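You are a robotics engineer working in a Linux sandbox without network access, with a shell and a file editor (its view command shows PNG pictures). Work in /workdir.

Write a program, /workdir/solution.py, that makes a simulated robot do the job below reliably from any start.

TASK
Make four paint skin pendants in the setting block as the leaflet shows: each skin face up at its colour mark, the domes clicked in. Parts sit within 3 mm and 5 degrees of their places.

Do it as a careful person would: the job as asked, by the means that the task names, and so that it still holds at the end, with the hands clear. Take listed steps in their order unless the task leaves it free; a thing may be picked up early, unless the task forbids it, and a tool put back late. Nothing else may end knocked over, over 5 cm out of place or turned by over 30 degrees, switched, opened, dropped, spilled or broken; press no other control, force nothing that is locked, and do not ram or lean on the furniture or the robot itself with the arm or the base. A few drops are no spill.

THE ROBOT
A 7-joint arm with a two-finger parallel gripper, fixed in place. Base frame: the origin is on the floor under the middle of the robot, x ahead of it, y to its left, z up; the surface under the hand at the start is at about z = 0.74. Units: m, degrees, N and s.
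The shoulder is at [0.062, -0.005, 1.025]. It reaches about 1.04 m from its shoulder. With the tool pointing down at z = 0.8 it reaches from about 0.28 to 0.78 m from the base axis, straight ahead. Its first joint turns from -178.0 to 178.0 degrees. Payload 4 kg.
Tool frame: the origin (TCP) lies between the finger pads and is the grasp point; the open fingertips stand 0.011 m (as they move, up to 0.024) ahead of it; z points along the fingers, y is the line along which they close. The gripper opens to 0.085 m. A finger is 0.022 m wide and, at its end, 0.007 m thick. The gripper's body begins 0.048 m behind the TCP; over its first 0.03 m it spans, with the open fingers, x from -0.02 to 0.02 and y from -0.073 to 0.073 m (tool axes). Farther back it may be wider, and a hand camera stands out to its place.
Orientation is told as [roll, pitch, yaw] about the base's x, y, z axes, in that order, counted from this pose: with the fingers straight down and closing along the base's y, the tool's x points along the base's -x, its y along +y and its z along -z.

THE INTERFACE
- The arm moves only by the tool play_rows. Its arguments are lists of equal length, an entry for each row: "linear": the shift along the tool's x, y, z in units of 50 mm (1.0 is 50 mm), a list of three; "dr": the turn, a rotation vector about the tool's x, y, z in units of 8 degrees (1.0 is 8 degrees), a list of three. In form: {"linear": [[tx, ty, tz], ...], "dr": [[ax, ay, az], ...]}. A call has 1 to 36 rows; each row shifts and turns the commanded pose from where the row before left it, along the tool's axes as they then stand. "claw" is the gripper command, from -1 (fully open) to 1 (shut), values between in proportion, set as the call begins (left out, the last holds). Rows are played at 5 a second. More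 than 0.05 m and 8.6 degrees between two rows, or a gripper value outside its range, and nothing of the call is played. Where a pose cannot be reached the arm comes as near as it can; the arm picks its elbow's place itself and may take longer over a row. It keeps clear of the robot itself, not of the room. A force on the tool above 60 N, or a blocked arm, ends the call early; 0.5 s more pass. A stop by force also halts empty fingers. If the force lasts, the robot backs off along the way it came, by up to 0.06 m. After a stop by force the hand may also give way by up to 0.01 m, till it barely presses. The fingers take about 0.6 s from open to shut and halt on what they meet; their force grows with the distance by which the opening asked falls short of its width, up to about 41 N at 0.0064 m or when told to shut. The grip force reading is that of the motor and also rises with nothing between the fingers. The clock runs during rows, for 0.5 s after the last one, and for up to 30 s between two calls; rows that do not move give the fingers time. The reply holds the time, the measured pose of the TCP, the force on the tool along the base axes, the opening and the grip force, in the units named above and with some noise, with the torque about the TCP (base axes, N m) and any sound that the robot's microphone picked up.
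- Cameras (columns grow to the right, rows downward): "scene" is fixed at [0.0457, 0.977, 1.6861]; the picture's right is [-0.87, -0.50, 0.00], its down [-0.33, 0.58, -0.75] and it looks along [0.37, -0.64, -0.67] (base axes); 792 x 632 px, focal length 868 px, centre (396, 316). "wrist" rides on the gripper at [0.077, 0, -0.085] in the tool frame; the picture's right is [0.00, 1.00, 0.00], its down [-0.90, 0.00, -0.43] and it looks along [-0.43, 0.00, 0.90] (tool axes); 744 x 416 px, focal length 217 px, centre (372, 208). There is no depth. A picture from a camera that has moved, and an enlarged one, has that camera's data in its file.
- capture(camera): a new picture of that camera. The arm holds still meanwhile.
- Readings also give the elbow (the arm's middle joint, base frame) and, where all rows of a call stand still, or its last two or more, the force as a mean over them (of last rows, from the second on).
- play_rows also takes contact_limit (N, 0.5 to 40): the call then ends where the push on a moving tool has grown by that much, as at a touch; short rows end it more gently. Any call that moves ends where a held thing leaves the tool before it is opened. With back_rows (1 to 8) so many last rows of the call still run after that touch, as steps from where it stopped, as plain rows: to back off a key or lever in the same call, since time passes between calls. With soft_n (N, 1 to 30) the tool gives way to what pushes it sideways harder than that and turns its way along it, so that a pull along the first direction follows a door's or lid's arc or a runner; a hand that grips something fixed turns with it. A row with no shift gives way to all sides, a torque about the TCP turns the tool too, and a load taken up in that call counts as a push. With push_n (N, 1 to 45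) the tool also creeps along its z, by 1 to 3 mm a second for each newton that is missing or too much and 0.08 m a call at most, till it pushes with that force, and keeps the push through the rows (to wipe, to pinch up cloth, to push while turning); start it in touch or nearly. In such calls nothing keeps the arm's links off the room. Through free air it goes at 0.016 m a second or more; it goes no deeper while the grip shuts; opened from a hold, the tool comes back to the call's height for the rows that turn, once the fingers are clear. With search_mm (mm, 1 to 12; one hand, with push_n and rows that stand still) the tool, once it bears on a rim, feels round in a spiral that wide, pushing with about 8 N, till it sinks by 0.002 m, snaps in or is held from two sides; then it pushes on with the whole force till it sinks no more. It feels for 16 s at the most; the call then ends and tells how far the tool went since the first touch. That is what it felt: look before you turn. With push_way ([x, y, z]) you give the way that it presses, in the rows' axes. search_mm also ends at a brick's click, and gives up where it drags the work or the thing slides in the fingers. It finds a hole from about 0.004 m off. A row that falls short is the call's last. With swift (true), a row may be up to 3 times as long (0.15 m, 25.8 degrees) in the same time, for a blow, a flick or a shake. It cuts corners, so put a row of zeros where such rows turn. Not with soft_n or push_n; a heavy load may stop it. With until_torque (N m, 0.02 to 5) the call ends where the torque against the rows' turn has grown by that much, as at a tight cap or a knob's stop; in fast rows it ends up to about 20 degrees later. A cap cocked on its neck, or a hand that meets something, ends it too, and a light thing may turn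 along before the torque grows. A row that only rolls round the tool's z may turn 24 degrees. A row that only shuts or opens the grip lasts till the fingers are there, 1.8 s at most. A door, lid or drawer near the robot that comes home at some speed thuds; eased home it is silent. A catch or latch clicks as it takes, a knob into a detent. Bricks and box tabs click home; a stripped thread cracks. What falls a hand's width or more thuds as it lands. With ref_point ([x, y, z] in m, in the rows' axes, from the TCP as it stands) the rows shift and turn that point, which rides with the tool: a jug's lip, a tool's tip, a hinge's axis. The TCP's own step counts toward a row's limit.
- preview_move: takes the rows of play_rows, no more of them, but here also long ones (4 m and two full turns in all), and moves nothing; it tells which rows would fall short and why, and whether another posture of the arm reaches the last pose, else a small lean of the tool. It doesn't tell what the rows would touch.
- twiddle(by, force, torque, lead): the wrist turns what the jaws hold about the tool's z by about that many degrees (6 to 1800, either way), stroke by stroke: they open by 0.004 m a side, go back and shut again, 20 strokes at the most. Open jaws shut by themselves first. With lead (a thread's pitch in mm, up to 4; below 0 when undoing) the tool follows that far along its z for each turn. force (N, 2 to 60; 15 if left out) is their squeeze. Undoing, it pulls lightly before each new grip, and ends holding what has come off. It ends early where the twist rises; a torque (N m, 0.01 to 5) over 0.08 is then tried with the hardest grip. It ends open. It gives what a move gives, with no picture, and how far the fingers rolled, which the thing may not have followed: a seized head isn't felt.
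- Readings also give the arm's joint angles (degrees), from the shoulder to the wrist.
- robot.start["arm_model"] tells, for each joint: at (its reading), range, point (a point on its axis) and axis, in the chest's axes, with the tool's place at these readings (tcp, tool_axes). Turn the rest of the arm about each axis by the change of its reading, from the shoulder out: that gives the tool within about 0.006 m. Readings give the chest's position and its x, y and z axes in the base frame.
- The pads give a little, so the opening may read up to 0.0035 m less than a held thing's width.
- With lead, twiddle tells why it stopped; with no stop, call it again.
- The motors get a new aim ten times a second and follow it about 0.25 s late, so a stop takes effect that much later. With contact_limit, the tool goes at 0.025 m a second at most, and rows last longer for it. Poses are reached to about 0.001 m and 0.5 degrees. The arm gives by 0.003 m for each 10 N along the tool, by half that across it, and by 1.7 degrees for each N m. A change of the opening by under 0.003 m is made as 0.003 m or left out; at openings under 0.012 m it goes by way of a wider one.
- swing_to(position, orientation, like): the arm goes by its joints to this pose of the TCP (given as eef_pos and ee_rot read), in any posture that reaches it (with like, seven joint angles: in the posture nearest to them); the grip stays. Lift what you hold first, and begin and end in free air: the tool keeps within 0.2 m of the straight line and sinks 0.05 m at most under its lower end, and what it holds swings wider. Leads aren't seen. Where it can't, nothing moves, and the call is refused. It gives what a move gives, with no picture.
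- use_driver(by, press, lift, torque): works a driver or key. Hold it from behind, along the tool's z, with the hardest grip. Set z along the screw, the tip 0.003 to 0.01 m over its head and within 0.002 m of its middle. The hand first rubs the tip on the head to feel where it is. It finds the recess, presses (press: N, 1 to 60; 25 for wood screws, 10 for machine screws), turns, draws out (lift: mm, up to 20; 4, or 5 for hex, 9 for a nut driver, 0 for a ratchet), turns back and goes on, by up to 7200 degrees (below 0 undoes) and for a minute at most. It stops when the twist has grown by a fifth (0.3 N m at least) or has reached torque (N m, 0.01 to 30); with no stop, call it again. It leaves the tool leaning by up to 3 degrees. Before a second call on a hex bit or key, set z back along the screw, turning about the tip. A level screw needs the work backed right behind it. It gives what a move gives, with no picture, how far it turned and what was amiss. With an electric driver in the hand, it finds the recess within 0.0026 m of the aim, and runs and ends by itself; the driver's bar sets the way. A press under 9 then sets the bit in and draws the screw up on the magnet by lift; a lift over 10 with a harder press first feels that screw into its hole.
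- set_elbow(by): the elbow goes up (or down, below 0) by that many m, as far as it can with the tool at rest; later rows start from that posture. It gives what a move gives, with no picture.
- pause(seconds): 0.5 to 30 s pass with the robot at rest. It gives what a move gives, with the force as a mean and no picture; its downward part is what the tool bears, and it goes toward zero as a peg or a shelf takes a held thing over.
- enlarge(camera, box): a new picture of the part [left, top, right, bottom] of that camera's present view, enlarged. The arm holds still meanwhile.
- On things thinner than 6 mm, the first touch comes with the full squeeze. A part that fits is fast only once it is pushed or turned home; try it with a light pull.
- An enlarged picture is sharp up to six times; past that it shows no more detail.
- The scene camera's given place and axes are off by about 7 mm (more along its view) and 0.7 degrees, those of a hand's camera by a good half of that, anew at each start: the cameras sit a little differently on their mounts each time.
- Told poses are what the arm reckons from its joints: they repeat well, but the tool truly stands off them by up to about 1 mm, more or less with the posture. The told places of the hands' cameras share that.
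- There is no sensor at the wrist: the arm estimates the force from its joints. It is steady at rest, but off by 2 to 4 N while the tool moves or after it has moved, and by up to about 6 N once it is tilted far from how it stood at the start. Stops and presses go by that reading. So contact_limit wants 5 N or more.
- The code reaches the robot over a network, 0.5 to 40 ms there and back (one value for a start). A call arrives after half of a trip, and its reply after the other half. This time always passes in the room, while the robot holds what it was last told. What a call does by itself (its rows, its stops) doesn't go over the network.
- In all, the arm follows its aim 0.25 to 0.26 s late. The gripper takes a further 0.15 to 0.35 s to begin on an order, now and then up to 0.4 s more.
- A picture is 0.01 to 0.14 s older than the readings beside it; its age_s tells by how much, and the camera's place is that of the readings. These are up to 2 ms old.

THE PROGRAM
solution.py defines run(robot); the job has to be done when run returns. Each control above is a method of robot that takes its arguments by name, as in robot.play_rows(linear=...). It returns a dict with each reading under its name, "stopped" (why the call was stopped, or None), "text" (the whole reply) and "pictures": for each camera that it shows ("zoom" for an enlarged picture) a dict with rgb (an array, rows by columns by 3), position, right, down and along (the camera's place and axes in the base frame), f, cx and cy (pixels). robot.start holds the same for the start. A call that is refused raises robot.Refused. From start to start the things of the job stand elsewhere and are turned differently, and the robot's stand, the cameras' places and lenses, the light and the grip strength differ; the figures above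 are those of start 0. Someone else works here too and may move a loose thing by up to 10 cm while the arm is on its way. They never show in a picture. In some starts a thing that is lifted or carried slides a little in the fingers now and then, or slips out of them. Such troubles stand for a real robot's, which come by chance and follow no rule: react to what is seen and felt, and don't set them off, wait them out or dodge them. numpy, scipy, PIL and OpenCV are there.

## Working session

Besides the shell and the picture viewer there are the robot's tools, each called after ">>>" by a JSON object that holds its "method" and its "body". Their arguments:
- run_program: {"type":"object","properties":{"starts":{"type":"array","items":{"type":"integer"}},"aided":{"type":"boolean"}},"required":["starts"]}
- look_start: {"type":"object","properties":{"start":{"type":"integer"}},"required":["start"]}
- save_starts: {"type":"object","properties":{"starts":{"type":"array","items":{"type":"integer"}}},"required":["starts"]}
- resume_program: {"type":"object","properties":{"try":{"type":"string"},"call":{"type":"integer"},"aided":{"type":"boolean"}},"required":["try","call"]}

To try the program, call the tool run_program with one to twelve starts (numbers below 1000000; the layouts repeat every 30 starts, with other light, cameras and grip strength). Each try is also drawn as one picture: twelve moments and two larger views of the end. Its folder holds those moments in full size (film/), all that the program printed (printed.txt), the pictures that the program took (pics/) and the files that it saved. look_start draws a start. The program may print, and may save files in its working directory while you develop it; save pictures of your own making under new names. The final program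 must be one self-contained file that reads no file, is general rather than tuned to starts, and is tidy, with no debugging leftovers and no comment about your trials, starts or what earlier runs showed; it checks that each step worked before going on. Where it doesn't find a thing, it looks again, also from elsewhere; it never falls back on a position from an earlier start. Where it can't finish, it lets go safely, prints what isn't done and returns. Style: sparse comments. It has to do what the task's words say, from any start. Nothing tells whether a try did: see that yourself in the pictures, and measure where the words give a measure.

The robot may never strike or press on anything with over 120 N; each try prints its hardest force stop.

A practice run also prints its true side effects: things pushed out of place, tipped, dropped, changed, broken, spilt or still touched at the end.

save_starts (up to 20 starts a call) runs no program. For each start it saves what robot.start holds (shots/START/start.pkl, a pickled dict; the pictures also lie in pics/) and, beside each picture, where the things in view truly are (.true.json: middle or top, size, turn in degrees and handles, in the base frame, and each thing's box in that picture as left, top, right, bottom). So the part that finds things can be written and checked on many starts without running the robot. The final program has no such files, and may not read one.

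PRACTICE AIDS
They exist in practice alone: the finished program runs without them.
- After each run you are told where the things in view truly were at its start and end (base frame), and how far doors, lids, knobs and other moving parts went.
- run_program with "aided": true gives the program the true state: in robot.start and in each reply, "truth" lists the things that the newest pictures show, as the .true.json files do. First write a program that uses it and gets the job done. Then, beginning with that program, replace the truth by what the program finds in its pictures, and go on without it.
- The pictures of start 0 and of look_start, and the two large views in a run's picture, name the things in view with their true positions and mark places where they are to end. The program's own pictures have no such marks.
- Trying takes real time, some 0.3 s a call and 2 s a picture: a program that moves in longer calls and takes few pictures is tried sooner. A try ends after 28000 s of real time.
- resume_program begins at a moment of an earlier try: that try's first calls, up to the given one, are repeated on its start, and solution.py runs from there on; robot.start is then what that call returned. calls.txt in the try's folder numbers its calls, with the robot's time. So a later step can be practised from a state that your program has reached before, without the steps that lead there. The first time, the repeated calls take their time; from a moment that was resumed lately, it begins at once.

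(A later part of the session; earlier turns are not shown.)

```bash
cd /workdir/dev; cat src/a_head.py src/b_arm.py src/c_view.py
```

```text
"""Makes four paint skin pendants in the setting block: trays, then skins, then domes."""
import copy

import cv2
import numpy as np
from scipy import ndimage
from scipy.spatial.transform import Rotation

MM = 0.001
UP = np.array([0.0, 0.0, 1.0])
TOOL_DOWN = np.diag([-1.0, 1.0, -1.0])
CAMERA_AT = np.array([0.077, 0.0, -0.085])
CAMERA_AXES = np.array([[0.0, -0.9031, -0.4295], [1.0, 0.0, 0.0], [0.0, -0.4295, 0.9031]])
WRIST_BEHIND = 0.3095
WRIST_REACH = 0.722
MAX_SPIN = 150.0
FULL_OPEN = 85 * MM
HAND_CORNERS = np.array([(100, 25, -75), (100, -25, -75), (20, 73, -48), (20, -73, -48), (-20, 73, -48),
                         (-20, -73, -48), (-45, 0, -130), (-45, 0, -310), (45, 0, -310), (0, 45, -310),
                         (0, -45, -310)]) * MM

TABLE_Z = 0.74
BOARD_Z = TABLE_Z + 8.7 * MM
BLOCK_Z = TABLE_Z + 24 * MM
LOW_Z = TABLE_Z + 0.062
TRAVEL_Z = TABLE_Z + 0.085
CLEAR_Z = TABLE_Z + 0.3
NEAR_ZONE = 0.55
NO_FENCE = np.zeros(3), 1.0
STANDPOINTS = ((0.185, 0.03, 0), (0.185, -0.03, 0.08), (0.185, -0.03, -0.08))


class Trouble(Exception):
    """A step did not work."""


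class Missing(Trouble):
    """A search of the whole table has not turned up a part."""


class Lost(Trouble):
    """A part has gone astray somewhere along a way."""

    def __init__(self, why, way):
        super().__init__(why)
        self.way = way


def unit(v):
    return v / np.maximum(np.linalg.norm(v, axis=-1, keepdims=True), 1e-12)


def wrap(degrees):
    return (degrees + 180.0) % 360.0 - 180.0


def turn(vector):
    return Rotation.from_rotvec(vector).as_matrix()


def turn_z(degrees):
    return turn(UP * np.radians(degrees))


def heading(v):
    return np.degrees(np.arctan2(v[1], v[0]))


def towards(degrees):
    a = np.radians(degrees)
    return np.stack([np.cos(a), np.sin(a), np.zeros_like(a)], -1)


def at_height(p, z):
    return np.array([p[0], p[1], z])


def apart(a, b):
    return float(np.hypot(a[0] - b[0], a[1] - b[1]))


def ring_round(p, radius):
    """Points that frame a thing of this radius."""
    ring = p + radius * towards(np.arange(0, 360, 30.0))
    return np.vstack([ring, ring + 10 * MM * UP])


def lean_of(axis):
    """The shortest rotation vector that takes the vertical to this axis."""
    return unit(np.cross(UP, axis)) * np.arccos(np.clip(axis[2], -1, 1))


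def tilt_of(axis):
    return np.degrees(np.arccos(np.clip(axis[2], -1, 1)))


def tip_ahead(opening):
    """How far the fingertips stand ahead of the TCP at this opening."""
    return np.sqrt(0.05715 ** 2 - (opening / 2 - 0.0065) ** 2) - 0.033


class Arm:
    """Absolute moves. Spin is the hand's turn from having its camera on the far side."""

    def __init__(self, robot):
        self.robot = robot
        self.shoulder = np.array(robot.start["chest position"]) + robot.start["arm_model"]["point"][1]
        self.read(robot.start)
        self.aim, self.aim_rot = self.pos, self.rot
        self.opening, self.fence = None, NO_FENCE

    def read(self, reply):
        self.pos = np.array(reply["eef_pos"], float)
        self.rot = Rotation.from_euler("xyz", reply["ee_rot"], degrees=True).as_matrix() @ TOOL_DOWN
        self.gap = reply["finger_gap"]
        self.force = np.array(reply["contact_force"], float)
        self.joints = reply["joint angles"]
        self.text = reply["text"]
        self.rested = False

    def rest(self):
        """Lets the arm come to rest, and keeps the record of its aim from drifting."""
        if not self.rested:
            self.read(self.robot.pause(seconds=0.5))
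            self.rested = True
            error, twist = self.pos - self.aim, Rotation.from_matrix(self.rot @ self.aim_rot.T).as_rotvec()
            self.aim = self.aim + error * (1 if np.linalg.norm(error) > 1.5 * MM else 0.4)
            self.aim_rot = turn(twist * (1 if np.linalg.norm(twist) > np.radians(1) else 0.2)) @ self.aim_rot

    def bearing(self, p):
        return heading(p - self.shoulder)

    def attitude(self, p, spin=0.0, lean=0.0):
        outward = turn(np.array([0.0, -np.radians(lean), 0.0]))
        return turn_z(self.bearing(p)) @ outward @ turn_z(spin + 180) @ TOOL_DOWN

    def spin_of(self, p, rot):
        upright = turn(-lean_of(-rot[:, 2])) @ rot
        return wrap(heading(upright[:, 0]) - self.bearing(p))

    def reaches(self, p, rot):
        stretch = np.linalg.norm(p - WRIST_BEHIND * rot[:, 2] - self.shoulder)
        return 0.3 < stretch < WRIST_REACH and abs(self.spin_of(p, rot)) <= MAX_SPIN

    def crowding(self, p, rot):
        """How far the hand intrudes on the plane of the leaflet, which leans away from its foot."""
        corners, (normal, distance) = p + HAND_CORNERS @ rot.T, self.fence
        return max((corners @ normal - distance - 0.45 * (corners[:, 2] - TABLE_Z)).max() + 20 * MM, 0)

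    def plan(self, poses, step):
        """Rows through the poses; the wrist turns the way that keeps it off its end stop."""
        p, rot = self.aim, self.aim_rot
        spin = self.joints[6] + wrap(self.spin_of(p, rot) - self.joints[6])
        linear, dr = [], []
        for goal, goal_rot in poses:
            goal_spin = self.spin_of(goal, goal_rot)
            p0, lean0, yaw0 = p, lean_of(-rot[:, 2]), spin + self.bearing(p)
            lean1, yaw1 = lean_of(-goal_rot[:, 2]), goal_spin + self.bearing(goal)
            angle = abs(yaw1 - yaw0) + np.degrees(np.linalg.norm(lean1 - lean0))
            count = int(np.ceil(max(np.linalg.norm(goal - p0) / step, angle / 8, 1)))
            for t in np.arange(1, count + 1) / count:
                q = p0 + t * (goal - p0)
                q_rot = turn(lean0 + t * (lean1 - lean0)) @ turn_z(yaw0 + t * (yaw1 - yaw0) + 180) @ TOOL_DOWN
                linear.append((rot.T @ (q - p) / 0.05).tolist())
                dr.append((Rotation.from_matrix(rot.T @ q_rot).as_rotvec(degrees=True) / 8).tolist())
                p, rot = q, q_rot
            spin = goal_spin
        return linear, dr

    def follow(self, poses, step=0.04, **options):
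        """Plays the way through the poses and tells whether it got to the end."""
        linear, dr = self.plan(poses, step)
        for i in range(0, len(linear), 36):
            reply = self.robot.play_rows(linear=linear[i:i + 36], dr=dr[i:i + 36], **options)
            self.read(reply)
            if reply["stopped"] or "out of reach" in self.text:
                self.aim, self.aim_rot = self.pos, self.rot
                return False
        self.aim, self.aim_rot = poses[-1]
        return True

    def move(self, p, rot=None, **options):
        return self.follow([(p, self.aim_rot if rot is None else rot)], **options)

    def travel(self, p, rot, height=TRAVEL_Z):
        """Up to the given height, across, round the robot's body if need be, and down to the pose."""
        poses, sweep = [], wrap(self.bearing(p) - self.bearing(self.aim))
        if self.aim[2] < height - MM:
            poses += [(at_height(self.aim, height), self.aim_rot)] * 2
        if abs(sweep) > 60:
            midway = at_height(self.shoulder + 0.42 * towards(self.bearing(p) - sweep / 2), max(p[2], height))
            poses.append((midway, self.attitude(midway)))
        if p[2] < height - MM:
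            poses += [(at_height(p, height), rot)] * 2
        return self.follow(poses + [(p, rot)])

    def square_up(self):
        """Swings the arm into its plain posture: elbow up, and all joints far from their end stops."""
        bearing = float(self.bearing(self.pos))
        for radius in (0.4, 0.33, 0.47):
            p = at_height(self.shoulder + radius * towards(bearing), CLEAR_Z)
            angles = Rotation.from_matrix(self.attitude(p) @ TOOL_DOWN).as_euler("xyz", degrees=True)
            try:
                self.read(self.robot.swing_to(position=p.tolist(), orientation=angles.tolist(),
                                              like=[bearing, 20, 0, 90, 0, 70, 0]))
            except self.robot.Refused:
                continue
            self.aim, self.aim_rot = self.pos, self.rot
            return

    def feel(self, way, step=MM):
        """Goes that way till it touches something, and tells whether it did."""
        start, rot = self.aim, self.aim_rot
        stopped = not self.move(start + way, step=step, contact_limit=6)
        gone = unit(way) @ (self.pos - start)
        if "row's line" in self.text:
            self.aim, self.aim_rot = start + gone * unit(way), rot
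        return stopped or gone < np.linalg.norm(way) - 1.5 * MM

    def land(self):
        """Goes down in small steps till the fingertips rest lightly on something."""
        unloaded = self.force[2]
        for _ in range(9):
            self.move(self.aim - 0.8 * MM * UP)
            if self.force[2] > unloaded + 3:
                return

    def set_opening(self, opening):
        if opening != self.opening:
            claw = float(np.clip(1 - 2 * opening / FULL_OPEN, -1, 1))
            self.read(self.robot.play_rows(linear=[[0, 0, 0]], dr=[[0, 0, 0]], claw=claw))
            self.opening = opening

    def camera_pose(self, eye, lean):
        """The tool pose that puts the camera at the eye point. It leans out as far as reach demands,
        and stands back as far as the leaflet does."""
        for back in np.arange(0, 0.15, 0.015):
            for angle in np.arange(lean + 200 * back, 45, 2.0):
                rot = self.attitude(eye, 0.0, angle)
                p = eye - rot @ CAMERA_AT - back * towards(self.bearing(eye))
                if self.reaches(p, rot) and not self.crowding(p, rot):
                    return p, rot
        return None

class View:
    """A wrist picture, with the camera's told pose corrected by the mount's error."""

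    def __init__(self, picture, tool_pos, gap, mount):
        self.rgb = np.ascontiguousarray(picture["rgb"][..., :3], np.float32)
        self.smooth = cv2.GaussianBlur(self.rgb, (0, 0), 0.8)
        self.f = picture["f"]
        self.centre = np.array([picture["cx"], picture["cy"]])
        axes = np.array([picture["right"], picture["down"], picture["along"]], float).T
        self.told_axes = Rotation.from_matrix(axes).as_matrix()
        self.tool_pos, self.tool_rot, self.gap = tool_pos, self.told_axes @ CAMERA_AXES.T, gap
        self.told_eye = tool_pos + self.tool_rot @ CAMERA_AT
        self.valid = np.ones(self.rgb.shape[:2], np.uint8)
        self.set_mount(mount)

    def set_mount(self, mount):
        self.eye = self.told_eye + self.tool_rot @ mount[:3]
        self.axes = self.told_axes @ turn(mount[3:])

    def project(self, points):
        q = (points - self.eye) @ self.axes
        return self.centre + self.f * q[..., :2] / np.maximum(q[..., 2:], 1e-3)

    def trace(self, points, tangents):
        """Pixels and unit normals of a curve. Run anticlockwise, its normals point outward."""
        uv = self.project(points)
        along = unit(self.project(points + 1e-4 * tangents) - uv)
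        return uv, np.stack([-along[..., 1], along[..., 0]], -1)

    def inside(self, uv, margin=2):
        height, width = self.rgb.shape[:2]
        return ((uv[..., 0] > margin) & (uv[..., 0] < width - margin)
                & (uv[..., 1] > margin) & (uv[..., 1] < height - margin))

    def clear_of_hand(self, uv):
        """Which pixels show neither a finger nor the gripper's body."""
        rays = np.concatenate([(uv - self.centre) / self.f, np.ones_like(uv[..., :1])], -1) @ self.axes.T
        rays, eye = rays @ self.tool_rot, (self.eye - self.tool_pos) @ self.tool_rot
        hit = eye + rays * (tip_ahead(self.gap) - eye[2]) / np.maximum(rays[..., 2:], 1e-3)
        between = (np.abs(hit[..., 1]) < self.gap / 2 - 0.7 * MM) & (hit[..., 0] > -0.035)
        return (hit[..., 0] > 12 * MM) | between

    def matrix(self):
        """Takes directions in the base frame to pixel indices."""
        cx, cy = self.centre - 0.5
        return np.array([[self.f, 0, cx], [0, self.f, cy], [0, 0, 1]]) @ self.axes.T

    def from_above(self, middle, count, step):
        """The same sight redrawn as a square plan of the level through the middle: x right, y up."""
        plan = copy.copy(self)
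        plan.axes, plan.f = np.diag([1.0, -1.0, -1.0]), (self.eye[2] - middle[2]) / step
        plan.centre = count / 2 - (middle - self.eye)[:2] * (1, -1) / step
        warp = self.matrix() @ np.linalg.inv(plan.matrix())
        flags = cv2.INTER_LINEAR | cv2.WARP_INVERSE_MAP
        plan.smooth = cv2.warpPerspective(self.smooth, warp, (count, count), None, flags, cv2.BORDER_REPLICATE)
        plan.valid = cv2.warpPerspective(self.valid, warp, (count, count), None, flags)
        plan.rgb = plan.smooth
        return plan


def sample(image, uv):
    maps = (uv.reshape(-1, uv.shape[-2], 2) - 0.5).astype(np.float32)
    values = cv2.remap(image, maps, None, cv2.INTER_LINEAR, borderMode=cv2.BORDER_REPLICATE)
    return values.reshape(uv.shape[:-1] + image.shape[2:])


def nearest_edges(view, uv, normal, sign, reach):
    """For each point the offset to the best edge along its normal, and that edge's strength.
    Sign 1 wants it brighter behind the normal, -1 darker, 0 takes any change of colour."""
    steps = np.arange(-reach - 1, reach + 1.01, 0.5)
    profile = sample(view.smooth, uv[:, None] + steps[None, :, None] * normal[:, None])
    slope = profile[:, :-2] - profile[:, 2:]
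    steps = steps[1:-1]
    strength = np.where(sign[:, None] == 0, np.sqrt((slope ** 2).mean(-1)), sign[:, None] * slope.mean(-1))
    middle = strength[:, 1:-1]
    peak = (middle >= strength[:, :-2]) & (middle > strength[:, 2:]) & (middle > 0)
    merit = peak * np.sqrt(np.abs(middle)) * np.exp(-(steps[1:-1] / reach) ** 2)
    best = merit.argmax(1) + 1
    rows = np.arange(len(uv))
    a, b, c = (strength[rows, best + k] for k in (-1, 0, 1))
    offset = steps[best] + 0.25 * np.clip((a - c) / np.minimum(a - 2 * b + c, -1e-6), -1, 1)
    return offset, np.where(merit.max(1) > 0, b, 0.0)


def fit_edges(views, outline, x, spread, reaches, faint=2.0):
    """Draws a model onto the pictures' edges. outline(x, view) gives pixels, normals, signs and
    weights; spread tells how far each parameter may stray. Returns the parameters and the share
    of the outline that lies on an edge."""
    start, spread = np.array(x, float), np.asarray(spread, float)
    x, count, share = start.copy(), len(start), 0.0
    for reach in reaches:
        jacobians, offsets, weights, total = [], [], [], 0.0
        for view in views:
            uv, normal, sign, weight = outline(x, view)
            weight = weight * view.inside(uv)
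            offset, strength = nearest_edges(view, uv, normal, sign, reach)
            shifted = [outline(x + 1e-3 * step, view)[0] - uv for step in np.diag(spread)]
            jacobians.append(1e3 * np.einsum("knc,nc->nk", np.array(shifted), normal))
            offsets.append(offset)
            weights.append(weight * (strength > faint))
            total += weight.sum()
        jacobian, offset, weight = np.vstack(jacobians), np.concatenate(offsets), np.concatenate(weights)
        strayed = (x - start) / spread
        step = np.zeros(count)
        for width in np.geomspace(reach, max(reach / 5, 0.6), 5):
            w = weight / (1 + ((offset - jacobian @ step) / width) ** 2) ** 2
            step = np.linalg.solve(jacobian.T @ (w[:, None] * jacobian) + np.eye(count),
                                   jacobian.T @ (w * offset) - strayed)
        x = x + step * spread
        share = (weight * (np.abs(offset - jacobian @ step) < 1.2)).sum() / max(total, 1e-6)
    return x, share
```

```bash
cd /workdir/dev; cat src/d_models.py src/e_parts.py src/f_table.py src/g_eyes.py
```

```text
NEST_PITCH, NEST_Y, MARK_Y = 57.6 * MM, 7 * MM, -30.7 * MM
RING_IN, RING_OUT, RING_HEIGHT = 18.65 * MM, 22.33 * MM, 2.5 * MM
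MARK_SIZE = np.array([26.05, 14.12]) * MM
BLOCK_SIZE = np.array([250, 90]) * MM
NEST_X = (np.arange(4) - 1.5) * NEST_PITCH


def finger_edges(gap):
    """Points and tangents of the fingertips' outline, in the tool frame."""
    along = np.linspace(0, 1, 8)[:, None]
    lines = np.array([[(10.5, 5.5, -1.6), (10.5, 1.5, -1.6)], [(6, -0.3, 0), (-6, -0.3, 0)],
                      [(11, 6.5, -8), (11, 6.5, -4)]]) * MM + (0, gap / 2, tip_ahead(gap))
    lines = np.concatenate([lines, lines[:, ::-1] * (1, -1, 1)])
    points = np.vstack([a + along * (b - a) for a, b in lines])
    return points, np.repeat(unit(lines[:, 1] - lines[:, 0]), len(along), 0)


def finger_outline(view):
    points, tangents = finger_edges(view.gap)
    uv, normal = view.trace(view.tool_pos + points @ view.tool_rot.T, tangents @ view.tool_rot.T)
    return uv, normal, -np.ones(len(uv)), np.ones(len(uv))


def rough_mount(view):
    """The camera's shift on its mount, to a millimetre, from where the dark fingers show."""
    points, tangents = finger_edges(view.gap)
    normal = finger_outline(view)[1]
    span = np.arange(-12, 12.1, 0.75) * MM
    shifts = np.stack(np.meshgrid(span, span, span[::2]), -1).reshape(-1, 3) @ CAMERA_AXES.T
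    uv = view.project(view.tool_pos + (points[::2] - shifts[:, None]) @ view.tool_rot.T)
    grey = np.log(view.smooth.mean(2) + 10)
    contrast = sample(grey, uv + 4 * normal[::2]) - sample(grey, uv - 4 * normal[::2])
    return np.r_[shifts[np.minimum(contrast, 0.4).sum(1).argmax()], 0, 0, 0]


def block_outline(pose, view, empty=(True,) * 4):
    """The colour marks and those edges of the rings that hide their own sides."""
    origin, rot = pose[:3], turn_z(pose[3])
    eye = (view.told_eye - origin) @ rot
    angles = np.arange(120, 421, 10.0)
    radial, around = towards(angles), towards(angles + 90)
    along = np.linspace(-0.4, 0.4, 7)[:, None]
    points, tangents, signs, weights = [], [], [], []
    for i, x in enumerate(NEST_X):
        centre = np.array([x, NEST_Y, RING_HEIGHT])
        far = radial @ unit(at_height(centre - eye, 0))
        for radius, way in ((RING_OUT, 1), (RING_IN, -1)):
            points.append(centre + radius * radial)
            tangents.append(way * around)
            signs.append(np.ones(len(angles)))
            weights.append((way * far > 0.1) * float(empty[i]))
        for k in range(4):
            out, side = towards(90.0 * k), towards(90.0 * k + 90)
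            points.append((x, MARK_Y, 0) + MARK_SIZE[k % 2] / 2 * out + along * MARK_SIZE[1 - k % 2] * side)
            tangents.append(np.tile(side, (len(along), 1)))
            signs.append(np.zeros(len(along)))
            weights.append(np.ones(len(along)))
    uv, normal = view.trace(origin + np.vstack(points) @ rot.T, np.vstack(tangents) @ rot.T)
    return uv, normal, np.concatenate(signs), np.concatenate(weights) * view.clear_of_hand(uv)


def fit_mount(finger_views, block_view, block):
    """The camera's error on its mount: the fingers give its place, the level block its tilt."""
    views = finger_views + [block_view]
    mount = rough_mount(finger_views[0])

    def outline(x, view):
        view.set_mount(x[:6])
        return block_outline(x[6:], view) if view is block_view else finger_outline(view)

    block_view.set_mount(mount)
    block = fit_edges([block_view], block_outline, block, [4 * MM] * 3 + [2], (24, 16, 10, 6))[0]
    spread = [MM] * 3 + [0.007] * 3 + [2 * MM] * 3 + [1]
    x = fit_edges(views, outline, np.r_[mount, block], spread, (10, 8, 5, 3, 2))[0]
    shares = [fit_edges([view], outline, x, np.full(10, 1e-7), (2,))[1] for view in views]
    return x[:6], x[6:], min(shares)


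class Kind:
    """A round part, in mm: a wall, and on it a cap, or a rim with edges at the given radii.
    The shape of an upturned part names the kind that it is the back of."""

    def __init__(self, name, radius, wall, cap=0.0, rings=(), back_of=None):
        self.name, self.radius, self.wall, self.cap = name, radius * MM, wall * MM, cap * MM
        self.front = back_of or self
        self.height = self.wall + self.cap
        self.rings = np.multiply(rings, MM)

    def outline(self, base, axis, view, count=60):
        """Pixels, normals, signs and weights of the rings, or of the silhouette and the wall's top edge.
        Base and axis may hold many poses."""
        base, axis = base[..., None, :], axis[..., None, :]
        angles = (np.arange(count)[:, None] + 0.5) * 2 * np.pi / count
        first = unit(np.cross(view.axes[:, 0], axis))
        radial = np.cos(angles) * first + np.sin(angles) * np.cross(axis, first)
        sight = view.eye - base - self.wall / 2 * axis - self.radius * radial
        near, above = (radial * sight).sum(-1, keepdims=True), (axis * sight).sum(-1, keepdims=True)
        if len(self.rings):
            curves = [radius * radial + self.wall * axis for radius in self.rings]
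            weights = [1.0 * (above > 0)] * len(curves)
        else:
            bulge = unit(np.concatenate([self.radius * np.abs(above), -self.cap * near * np.sign(above)], -1))
            shoulder = self.radius * bulge[..., :1] * radial + (self.wall + self.cap * bulge[..., 1:]) * axis
            curves = [np.where(near * above < 0, shoulder, self.radius * radial), self.radius * radial + self.wall * axis]
            weights = [np.ones_like(near), 1.0 * (near > 0.1 * np.abs(above))]
        tangents = np.concatenate([np.cross(axis, radial)] * len(curves), -2)
        uv, normal = view.trace(base + np.concatenate(curves, -2), tangents)
        return uv, normal, np.zeros(uv.shape[-2]), np.concatenate(weights, -2)[..., 0] * view.clear_of_hand(uv)


def axis_of(lean):
    """The unit axis whose horizontal angles from the vertical are these two, in radians."""
    angle = np.maximum(np.linalg.norm(lean, axis=-1, keepdims=True), 1e-9)
    return np.concatenate([np.sin(angle) * lean / angle, np.cos(angle)], -1)


TRAY = Kind("tray", 17.85, 8.3, rings=(17.55, 16.46))
SKIN = Kind("skin", 14.65, 2.2)
DOME = Kind("dome", 15.24, 7.4, cap=4.3)
KINDS = (TRAY, SKIN, DOME)
TRAY_BACK = Kind("tray", 17.85, 9.4, rings=(17.1,), back_of=TRAY)
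SKIN_BACK = Kind("skin", 14.65, 2.2, back_of=SKIN)
DOME_BACK = Kind("dome", 15.24, 7.4, back_of=DOME)
CAP_LIFT = 3.2 * MM
PALE = 0.24
TOPS = np.array([0, 9.5, 9.5, 19]) * MM
LOOP_AT, LOOP_Z, LOOP_RADII = 21.43 * MM, 1.8 * MM, (5.04 * MM, 2.7 * MM)
GRID = 0.5 * MM
BINS = 12


def blurred(image, sigma):
    return cv2.GaussianBlur(image, (0, 0), sigma)


def edge_field(view, middle, count, slack):
    """A plan, and for each edge direction a map of where it has a sharp edge, however faint."""
    fine = view.from_above(middle, 2 * count, GRID / 2)
    soft = blurred(fine.smooth, 3)
    gx, gy, sx, sy = (cv2.Sobel(image, -1, k, 1 - k) for image in (fine.smooth - soft, soft) for k in (1, 0))
    terms = np.dstack([(gx * gx - gy * gy).sum(2), 2 * (gx * gy).sum(2), (gx * gx + gy * gy).sum(2),
                       (sx * sx + sy * sy).sum(2)])
    terms = cv2.resize(blurred(terms, 1), (count, count), interpolation=cv2.INTER_AREA)
    plan = view.from_above(middle, count, GRID)
    valid = cv2.erode(plan.valid, np.ones((5, 5), np.uint8)) > 0
    grain = np.percentile(terms[valid, 2], 30) if valid.any() else 1.0
    scale = valid / (terms[..., 2] + 0.3 * terms[..., 3] + 4 * grain + 1)
    field = [np.maximum(scale * (terms[..., 0] * np.cos(a) + terms[..., 1] * np.sin(a)), 0) ** 2
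             for a in np.arange(BINS) * 2 * np.pi / BINS]
    return plan, np.array([blurred(f.astype(np.float32), slack / GRID) for f in field])


def match(views, middle, span, guesses, slack):
    """Slides each guess (kind, heights, axes) about within span of the middle. For each it gives the
    best score at every place of the grid, and the index of the pose that scored it."""
    side = 2 * int(span / GRID) + 1
    count = side + 139
    fields = [edge_field(view, middle, count, slack) for view in views]
    for kind, heights, axes in guesses:
        bases = at_height(middle, 0) + heights[:, None] * UP
        total = np.zeros((len(bases), side, side), np.float32)
        for plan, field in fields:
            windows = np.lib.stride_tricks.sliding_window_view(field, (side, side), (1, 2))
            uv, normal, _, weight = kind.outline(bases, axes, plan, 36)
            corner = np.clip(uv.astype(int) - side // 2, 0, count - side)
            way = np.round(np.arctan2(normal[..., 1], normal[..., 0]) * BINS / np.pi).astype(int) % BINS
            for i, used in enumerate(weight > 0):
                score = windows[way[i, used], corner[i, used, 1], corner[i, used, 0]].sum(0) / max(used.sum(), 20)
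                total[i] += cv2.dilate(score, np.ones((3, 3), np.uint8)) / len(views)
        yield total.max(0), total.argmax(0)


def grid_point(middle, side, row, column):
    return middle + GRID * np.array([column - side // 2, side // 2 - row, 0])


def axes_round(tilts, step=6):
    """Axes at these tilts from the vertical, in all directions, about a step of degrees apart."""
    counts = [int(360 * np.sin(np.radians(tilt)) / step) + 1 for tilt in tilts]
    return np.vstack([axis_of(np.radians(tilt) * towards(np.arange(count) * 360.0 / count)[:, :2])
                      for tilt, count in zip(tilts, counts)])


def round_things(view, middle, count):
    """Places of whatever has sharp edges all round it at about a part's radius."""
    field = edge_field(view, middle, count, 0.6 * MM)[1]
    disc = cv2.getStructuringElement(cv2.MORPH_ELLIPSE, (13, 13))
    field = np.pad([cv2.dilate(np.minimum(f / 0.3, 1), disc) for f in field], ((0, 0), (30, 30), (30, 30)))
    score = np.zeros((count, count), np.float32)
    for k in range(2 * BINS):
        u, v = np.round(30 + 30 * towards(180.0 * k / BINS)[:2]).astype(int)
        score += field[k % BINS, v:v + count, u:u + count] / (2 * BINS)
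    score = blurred(score, 3)
    peaks = np.nonzero((score == ndimage.maximum_filter(score, 45)) & (score > 0.7))
    return [grid_point(middle, count, r, c) for r, c in zip(*peaks)]


def face_colour(view, centre, axis, radius=11 * MM):
    spread = np.vstack([r * towards(np.arange(0, 360, 12.0)) for r in np.linspace(0.3, 1, 6) * radius])
    return chroma(sample(view.smooth, view.project(centre + spread @ turn(lean_of(axis)).T)).mean(0))


def find_loop(tray, views):
    """The direction of a tray's loop, or None where it does not show."""
    upright = turn(lean_of(tray.axis))
    angles = np.tile(np.arange(0, 360, 15.0), 2)
    radii = np.repeat(LOOP_RADII, len(angles) // 2)[:, None]
    height = tray.shape.wall if tray.upturned() else LOOP_Z

    def outline(x, view):
        local = LOOP_AT * towards(x)[..., None, :] + radii * towards(angles) + height * UP
        eye = (view.eye - tray.base) @ upright
        over_rim = local + (eye - local) * (tray.shape.wall - height) / max(eye[2] - height, MM)
        clear = np.minimum(*(np.linalg.norm(p[..., :2], axis=-1) for p in (local, over_rim))) > 18.5 * MM
        uv, normal = view.trace(tray.base + local @ upright.T, towards(angles + 90) @ upright.T)
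        return uv, normal, np.zeros(len(angles)), 1.0 * (clear & view.clear_of_hand(uv) & view.inside(uv))

    ways, score, count = np.arange(0, 360.0), 0, 12
    for view in views:
        uv, normal, _, weight = outline(ways, view)
        across = 0.4 * MM * view.f / np.linalg.norm(tray.base - view.eye) * normal
        step = np.abs(sample(view.smooth, uv + across) - sample(view.smooth, uv - across)).max(-1)
        score, count = score + (weight * step / (step + 15)).sum(1), count + weight.sum(1)
    x, share = fit_edges(views, lambda x, view: outline(x[0], view), [ways[(score / count).argmax()]], [2], (6, 4, 3))
    return upright @ towards(x[0]) if (score / count).max() > 0.25 else None


class Part:
    """A part as last seen. A tray's pointer is the direction of its loop."""

    def __init__(self, shape, base, axis, score=1.0):
        self.shape, self.kind, self.base, self.axis, self.score = shape, shape.front, base, axis, score
        self.share, self.pointer, self.colour = 0.0, None, 0j

    def upturned(self):
        return self.shape is not self.kind

    def moved(self, rot, shift):
        part = copy.copy(self)
        part.base, part.axis = rot @ self.base + shift, rot @ self.axis
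        part.pointer = None if self.pointer is None else rot @ self.pointer
        return part

    def merit(self):
        return self.score * self.share

    def is_there(self):
        return self.share > 0.5 and self.score > (0.2 if self.share > 0.8 else 0.33)

    def top(self):
        return self.base[2] + self.kind.height + self.kind.radius * np.hypot(*self.axis[:2])

    def read_face(self, views):
        """Finds a tray's loop or a skin's colour."""
        if self.kind is TRAY:
            self.pointer = find_loop(self, views)
        if self.kind is SKIN:
            self.colour = max((face_colour(view, self.base, self.axis) for view in views), key=abs)
        return self

    def refine(self, views, spread=(MM, MM, MM, 0.05, 0.05), reach=0.9 * MM):
        """Fits the pose to the edges; each view may stand a little off its told place."""
        upright = turn(lean_of(self.axis))

        def outline(x, view):
            k = 5 + 2 * views.index(view)
            return self.shape.outline(x[:3] + view.axes[:, :2] @ x[k:k + 2], upright @ axis_of(x[3:5]), view)

        offsets = np.zeros(2 * len(views))
        spread = np.r_[spread, offsets + (0.1 * MM if len(views) > 1 else 1e-7)]
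        pixels = reach * views[0].f / np.linalg.norm(self.base - views[0].eye)
        reaches = np.round(np.geomspace(max(pixels, 2), 2, 5))
        x, self.share = fit_edges(views, outline, np.r_[self.base, 0, 0, offsets], spread, reaches, 1.0)
        self.base, self.axis = x[:3], upright @ axis_of(x[3:5])
        return self

    def polished(self, views, spread=(MM, MM, MM, 0.05, 0.05), tries=12):
        """The best of several fits that start a little apart."""
        noise = np.random.default_rng(0).normal(0, 0.8, (tries, 5)) * spread
        best = copy.copy(self).refine(views, spread)
        for jolt in noise:
            if best.share > 0.85:
                break
            trial = copy.copy(best)
            trial.base, trial.axis = best.base + jolt[:3], turn(lean_of(best.axis)) @ axis_of(jolt[3:])
            best = max(best, trial.refine(views, spread), key=lambda part: part.share)
        return best


def best_matches(views, middle, span, guesses, slack=0.5 * MM):
    parts = []
    for (kind, heights, axes), (score, pose) in zip(guesses, match(views, middle, span, guesses, slack)):
        row, column = np.unravel_index(blurred(score, 0.7).argmax(), score.shape)
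        base = at_height(grid_point(middle, len(score), row, column), heights[pose[row, column]])
        parts.append(Part(kind, base, axes[pose[row, column]], score[row, column]))
    return parts


def resting_guess(kind, levels, floors, tilts=range(8, 49, 8)):
    """Poses of a part that lies level at one of the levels, or leans with its low edge on one of the floors."""
    axes = axes_round(tilts, 8)
    propped = np.add.outer(floors, kind.radius * np.hypot(axes[:, 0], axes[:, 1])).ravel()
    return kind, np.r_[levels, propped], np.vstack([UP] * len(levels) + [axes] * len(floors))


def locate(part, views, span, rises=(0,), axes=None):
    """The best pose within span of where the part is thought to be, raised and tipped as given."""
    spread = [MM if span else 0.1 * MM] * 2 + [MM if len(rises) > 1 else 0.1 * MM] + [0.003 if axes is None else 0.04] * 2
    axes = part.axis[None] if axes is None else axes
    guess = part.shape, part.base[2] + np.repeat(rises, len(axes)), np.tile(axes, (len(rises), 1))
    seen = best_matches(views, part.base + part.kind.wall * UP, span, [guess], 0.3 * MM)[0].polished(views, spread)
    seen.pointer, seen.colour = part.pointer, part.colour
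    return seen


def chroma(rgb):
    """Colour as a complex number: its angle is the hue, its size the saturation."""
    return rgb @ np.exp(2j * np.pi * np.arange(3) / 3) / (rgb.max(-1) + 15)


def disc(diameter):
    return cv2.getStructuringElement(cv2.MORPH_ELLIPSE, (diameter, diameter))


class Overview:
    """Wide pictures as one plan of the table, with colours told against that of the bare top."""
    COUNT, STEP = 700, 2 * MM

    def __init__(self, views, middle):
        rows, columns = np.mgrid[:self.COUNT, :self.COUNT] + 0.5
        self.middle = middle
        self.points = middle + self.STEP * np.dstack([columns - self.COUNT / 2, self.COUNT / 2 - rows, 0 * rows])
        self.rgb, nearest = np.zeros(self.points.shape, np.float32), np.full(rows.shape, np.inf)
        for view in views:
            plan = view.from_above(middle, self.COUNT, self.STEP)
            distance = np.linalg.norm((self.points - view.eye)[..., :2], axis=2)
            better = (plan.valid > 0) & plan.clear_of_hand(np.dstack([columns, rows])) & (distance < nearest)
            self.rgb[better], nearest[better] = plan.rgb[better], distance[better]
        self.seen = np.isfinite(nearest)
        near = self.rgb[nearest < 0.3]
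        self.top_colour = np.median(near[near[:, 0] >= np.percentile(near[:, 0], 35)], axis=0) + 1
        self.shade = self.rgb / self.top_colour
        self.dark = np.clip((0.8 - self.shade[..., 0]) / 0.15, 0, 1) * self.seen
        self.level = self.shade.mean(2)
        self.bare = (np.ptp(self.shade, axis=2) < 0.13 * self.level) & (np.abs(self.level - 0.9) < 0.4)

    def read(self, image, points):
        return sample(image, self.COUNT / 2 + (points - self.middle)[..., :2] * (1, -1) / self.STEP)

    def on_table(self, slab):
        """Whether bare top lies round the slab, as it does not round the leaflet's drawings."""
        band = self.seen & (np.abs(slab.outside(self.points) - 25 * MM) < 10 * MM)
        return self.bare[band].sum() > 0.35 * band.sum()

    def block_guesses(self):
        """Poses at which four colour marks lie in a row on a dark block, best first."""
        vivid = np.minimum(np.ptp(self.rgb, axis=2) / self.top_colour.max(), 0.6)
        grey = self.dark * np.clip(1.5 - 4 * vivid, 0, 1)
        spots = blurred(vivid, 2.5) * blurred(self.dark, 8)
        spots = self.points[(spots == ndimage.maximum_filter(spots, 13)) & (spots > 0.08)]
        marks = np.array([(x + dx, MARK_Y, 0) for x in NEST_X for dx in (-5 * MM, 5 * MM)])
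        bare = np.array([(x, y, 0) for x in np.arange(-2, 3) * NEST_PITCH for y in (MARK_Y, -12 * MM, 33 * MM)])
        guesses = []
        for a in spots:
            for b in spots[np.abs(np.linalg.norm(spots - a, axis=1) - 3 * NEST_PITCH) < 12 * MM]:
                rot = turn_z(heading(b - a))
                origin = (a + b) / 2 - rot[:, 1] * MARK_Y
                colourful = np.sort(self.read(vivid, origin + marks @ rot.T))[:4].mean()
                black = self.read(grey, origin + bare @ rot.T).mean()
                guesses.append((colourful * black ** 3, np.r_[origin, heading(b - a)]))
        guesses.sort(key=lambda guess: -guess[0])
        return [pose for score, pose in guesses[:3] if score > 0.17 and self.on_table(Slab(pose[:3], pose[3], BLOCK_SIZE))]

    def boards(self, block):
        dark = (self.shade[..., 0] < 0.65) & (np.abs(chroma(self.rgb)) < 0.25) & self.seen
        dark &= block.outside(self.points) > 6 * MM
        labels = ndimage.label(cv2.morphologyEx(dark.astype(np.uint8), cv2.MORPH_OPEN, disc(7)))[0]
        areas = np.bincount(labels.ravel()) * self.STEP ** 2
        boards = []
        for label in np.nonzero((areas > 0.012) & (areas < 0.05))[0]:
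            points = self.points[ndimage.binary_fill_holes(labels == label)]
            board = max((slab_round(points, yaw, self.STEP) for yaw in np.arange(0, 90.0)),
                        key=lambda slab: 2 * (slab.outside(points) < 0).sum() - slab.size.prod() / self.STEP ** 2)
            if board.size.min() > 0.11 and board.size.max() < 0.3 and self.on_table(board):
                boards.append(board)
        return boards

    def free_top(self, slabs):
        """A map of the free top, which ends at the leaflet, a cloth or the table's edge."""
        free = cv2.morphologyEx(self.bare.astype(np.uint8), cv2.MORPH_OPEN, disc(5))
        for slab in slabs:
            free |= slab.outside(self.points) < 10 * MM
        free |= np.linalg.norm(self.points[..., :2], axis=2) < NEAR_ZONE
        labels = ndimage.label(cv2.morphologyEx(free, cv2.MORPH_CLOSE, disc(31)))[0]
        return labels == labels[self.COUNT // 2, self.COUNT // 2]

    def leaflet_foot(self, free):
        """The outward normal of the line along the leaflet's foot, and that line's distance from the robot."""
        paper = (self.points[ndimage.binary_opening(~free & (self.level > 0.7), iterations=3)] - self.middle)[:, :2]
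        distance = np.linalg.norm(paper, axis=1)
        if not len(paper):
            return NO_FENCE
        normal = towards(heading(paper[distance < distance.min() + 15 * MM].mean(0)))
        return normal, normal @ self.middle + distance.min()


class Slab:
    """A rectangle on the table with a level top: a board or the block."""

    def __init__(self, centre, yaw, size):
        self.centre, self.yaw, self.size = centre, yaw, np.asarray(size)

    def outside(self, points):
        """How far the points lie outside of it; below 0 within."""
        return (np.abs(((points - self.centre) @ turn_z(self.yaw))[..., :2]) - self.size / 2).max(-1)


def slab_round(points, yaw, step):
    """The board of this yaw round the points, without their narrow spurs."""
    ends = []
    for values in (points @ turn_z(yaw))[:, :2].T:
        counts, edges = np.histogram(values, np.arange(values.min() - step, values.max() + 2 * step, step))
        counts = ndimage.uniform_filter1d(counts, 3)
        wide = np.nonzero(counts > 0.35 * counts.max())[0]
        ends.append((edges[wide[0]], edges[wide[-1] + 1]))
    return Slab(turn_z(yaw) @ np.r_[np.mean(ends, 1), BOARD_Z], yaw, np.ptp(ends, axis=1))


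class Eyes:
    """The wrist camera."""

    def __init__(self, arm):
        picture = arm.robot.start["pictures"]["wrist"]
        self.arm, self.f = arm, picture["f"]
        self.centre, self.size = np.array([picture["cx"], picture["cy"]]), np.array(picture["rgb"].shape[1::-1])
        self.mount = np.zeros(6)

    def stand(self, spot, height, out=0.0, side=0.0, lean=0.0):
        """Puts the camera at this height over the table, so far outward and leftward of the spot."""
        outward = towards(self.arm.bearing(spot))
        pose = self.arm.camera_pose(at_height(spot, TABLE_Z + height) + out * outward + side * np.cross(UP, outward), lean)
        self.arm.set_opening(FULL_OPEN)
        if pose is not None:
            self.arm.travel(*pose)

    def look(self, points):
        """An enlarged picture that frames the points."""
        arm = self.arm
        arm.rest()
        local = ((points - arm.pos) @ arm.rot - CAMERA_AT - self.mount[:3]) @ CAMERA_AXES @ turn(self.mount[3:])
        uv = self.centre + self.f * local[:, :2] / np.maximum(local[:, 2:], MM)
        low, high = np.clip(uv.min(0), 0, self.size), np.clip(uv.max(0), 0, self.size)
        size = self.size * max(((high - low) / self.size).max(), 1 / 6)
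        corner = np.clip((low + high - size) / 2, 0, self.size - size)
        box = np.round(np.r_[corner, corner + size]).astype(int).tolist()
        return View(arm.robot.enlarge(camera="wrist", box=box)["pictures"]["zoom"], arm.pos, arm.gap, self.mount)

    def look_at(self, part, margin):
        return self.look(ring_round(part.base, part.kind.radius + margin))

    def overhead(self, bearing, radius):
        arm = self.arm
        self.stand(arm.shoulder + radius * towards(bearing), 0.39, lean=16)
        arm.rest()
        return View(arm.robot.capture(camera="wrist")["pictures"]["wrist"], arm.pos, arm.gap, self.mount)

    def finger_views(self, bearing):
        """Pictures of the fingertips against the table, at two openings."""
        arm = self.arm
        p = at_height(arm.shoulder + 0.45 * towards(bearing), TABLE_Z + 0.12)
        arm.travel(p, arm.attitude(p))
        views = []
        for opening in (40 * MM, FULL_OPEN):
            arm.set_opening(opening)
            frame = np.vstack([finger_edges(opening + 20 * MM)[0] + (x * MM, 0, 0) for x in (-15, 15)])
            views.insert(0, self.look(arm.pos + frame @ arm.rot.T))
        return views

    def view_from(self, standpoint, spot):
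        self.stand(spot, *standpoint)
        return self.look(ring_round(spot, 31 * MM))

    def identify(self, spot, floors):
        """What lies at this spot, seen from three sides; None if it is no part."""
        spot = at_height(spot, max(*floors, BOARD_Z))
        views = [self.view_from(STANDPOINTS[0], spot)]
        found = [p for p in round_things(views[0], spot + 8 * MM * UP, 160) if apart(p, spot) < 18 * MM]
        if not found:
            return None
        middle = min(found, key=lambda p: apart(p, spot))
        views += [self.view_from(standpoint, middle - 8 * MM * UP) for standpoint in STANDPOINTS[1:]]
        levels = np.arange(min(floors), spot[2] + 14 * MM, 2.9 * MM)
        guesses = [resting_guess(shape, levels, np.r_[floors, min(floors) + 3 * MM]) for shape in KINDS + (TRAY_BACK,)]
        guesses.append((DOME_BACK, floors + CAP_LIFT, np.tile(UP, (len(floors), 1))))
        parts = best_matches(views, middle, 12 * MM, guesses)
        best = max(part.score for part in parts)
        parts = [part.polished(views) for part in parts if part.score > max(0.2, 0.7 * best)]
        # A skin's plain outline also fits much of a dome.
        best = max(parts, key=lambda part: part.merit() * (0.75 if part.kind is SKIN else 1), default=None)
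        return best.read_face(views) if best and best.share > 0.55 else None
```

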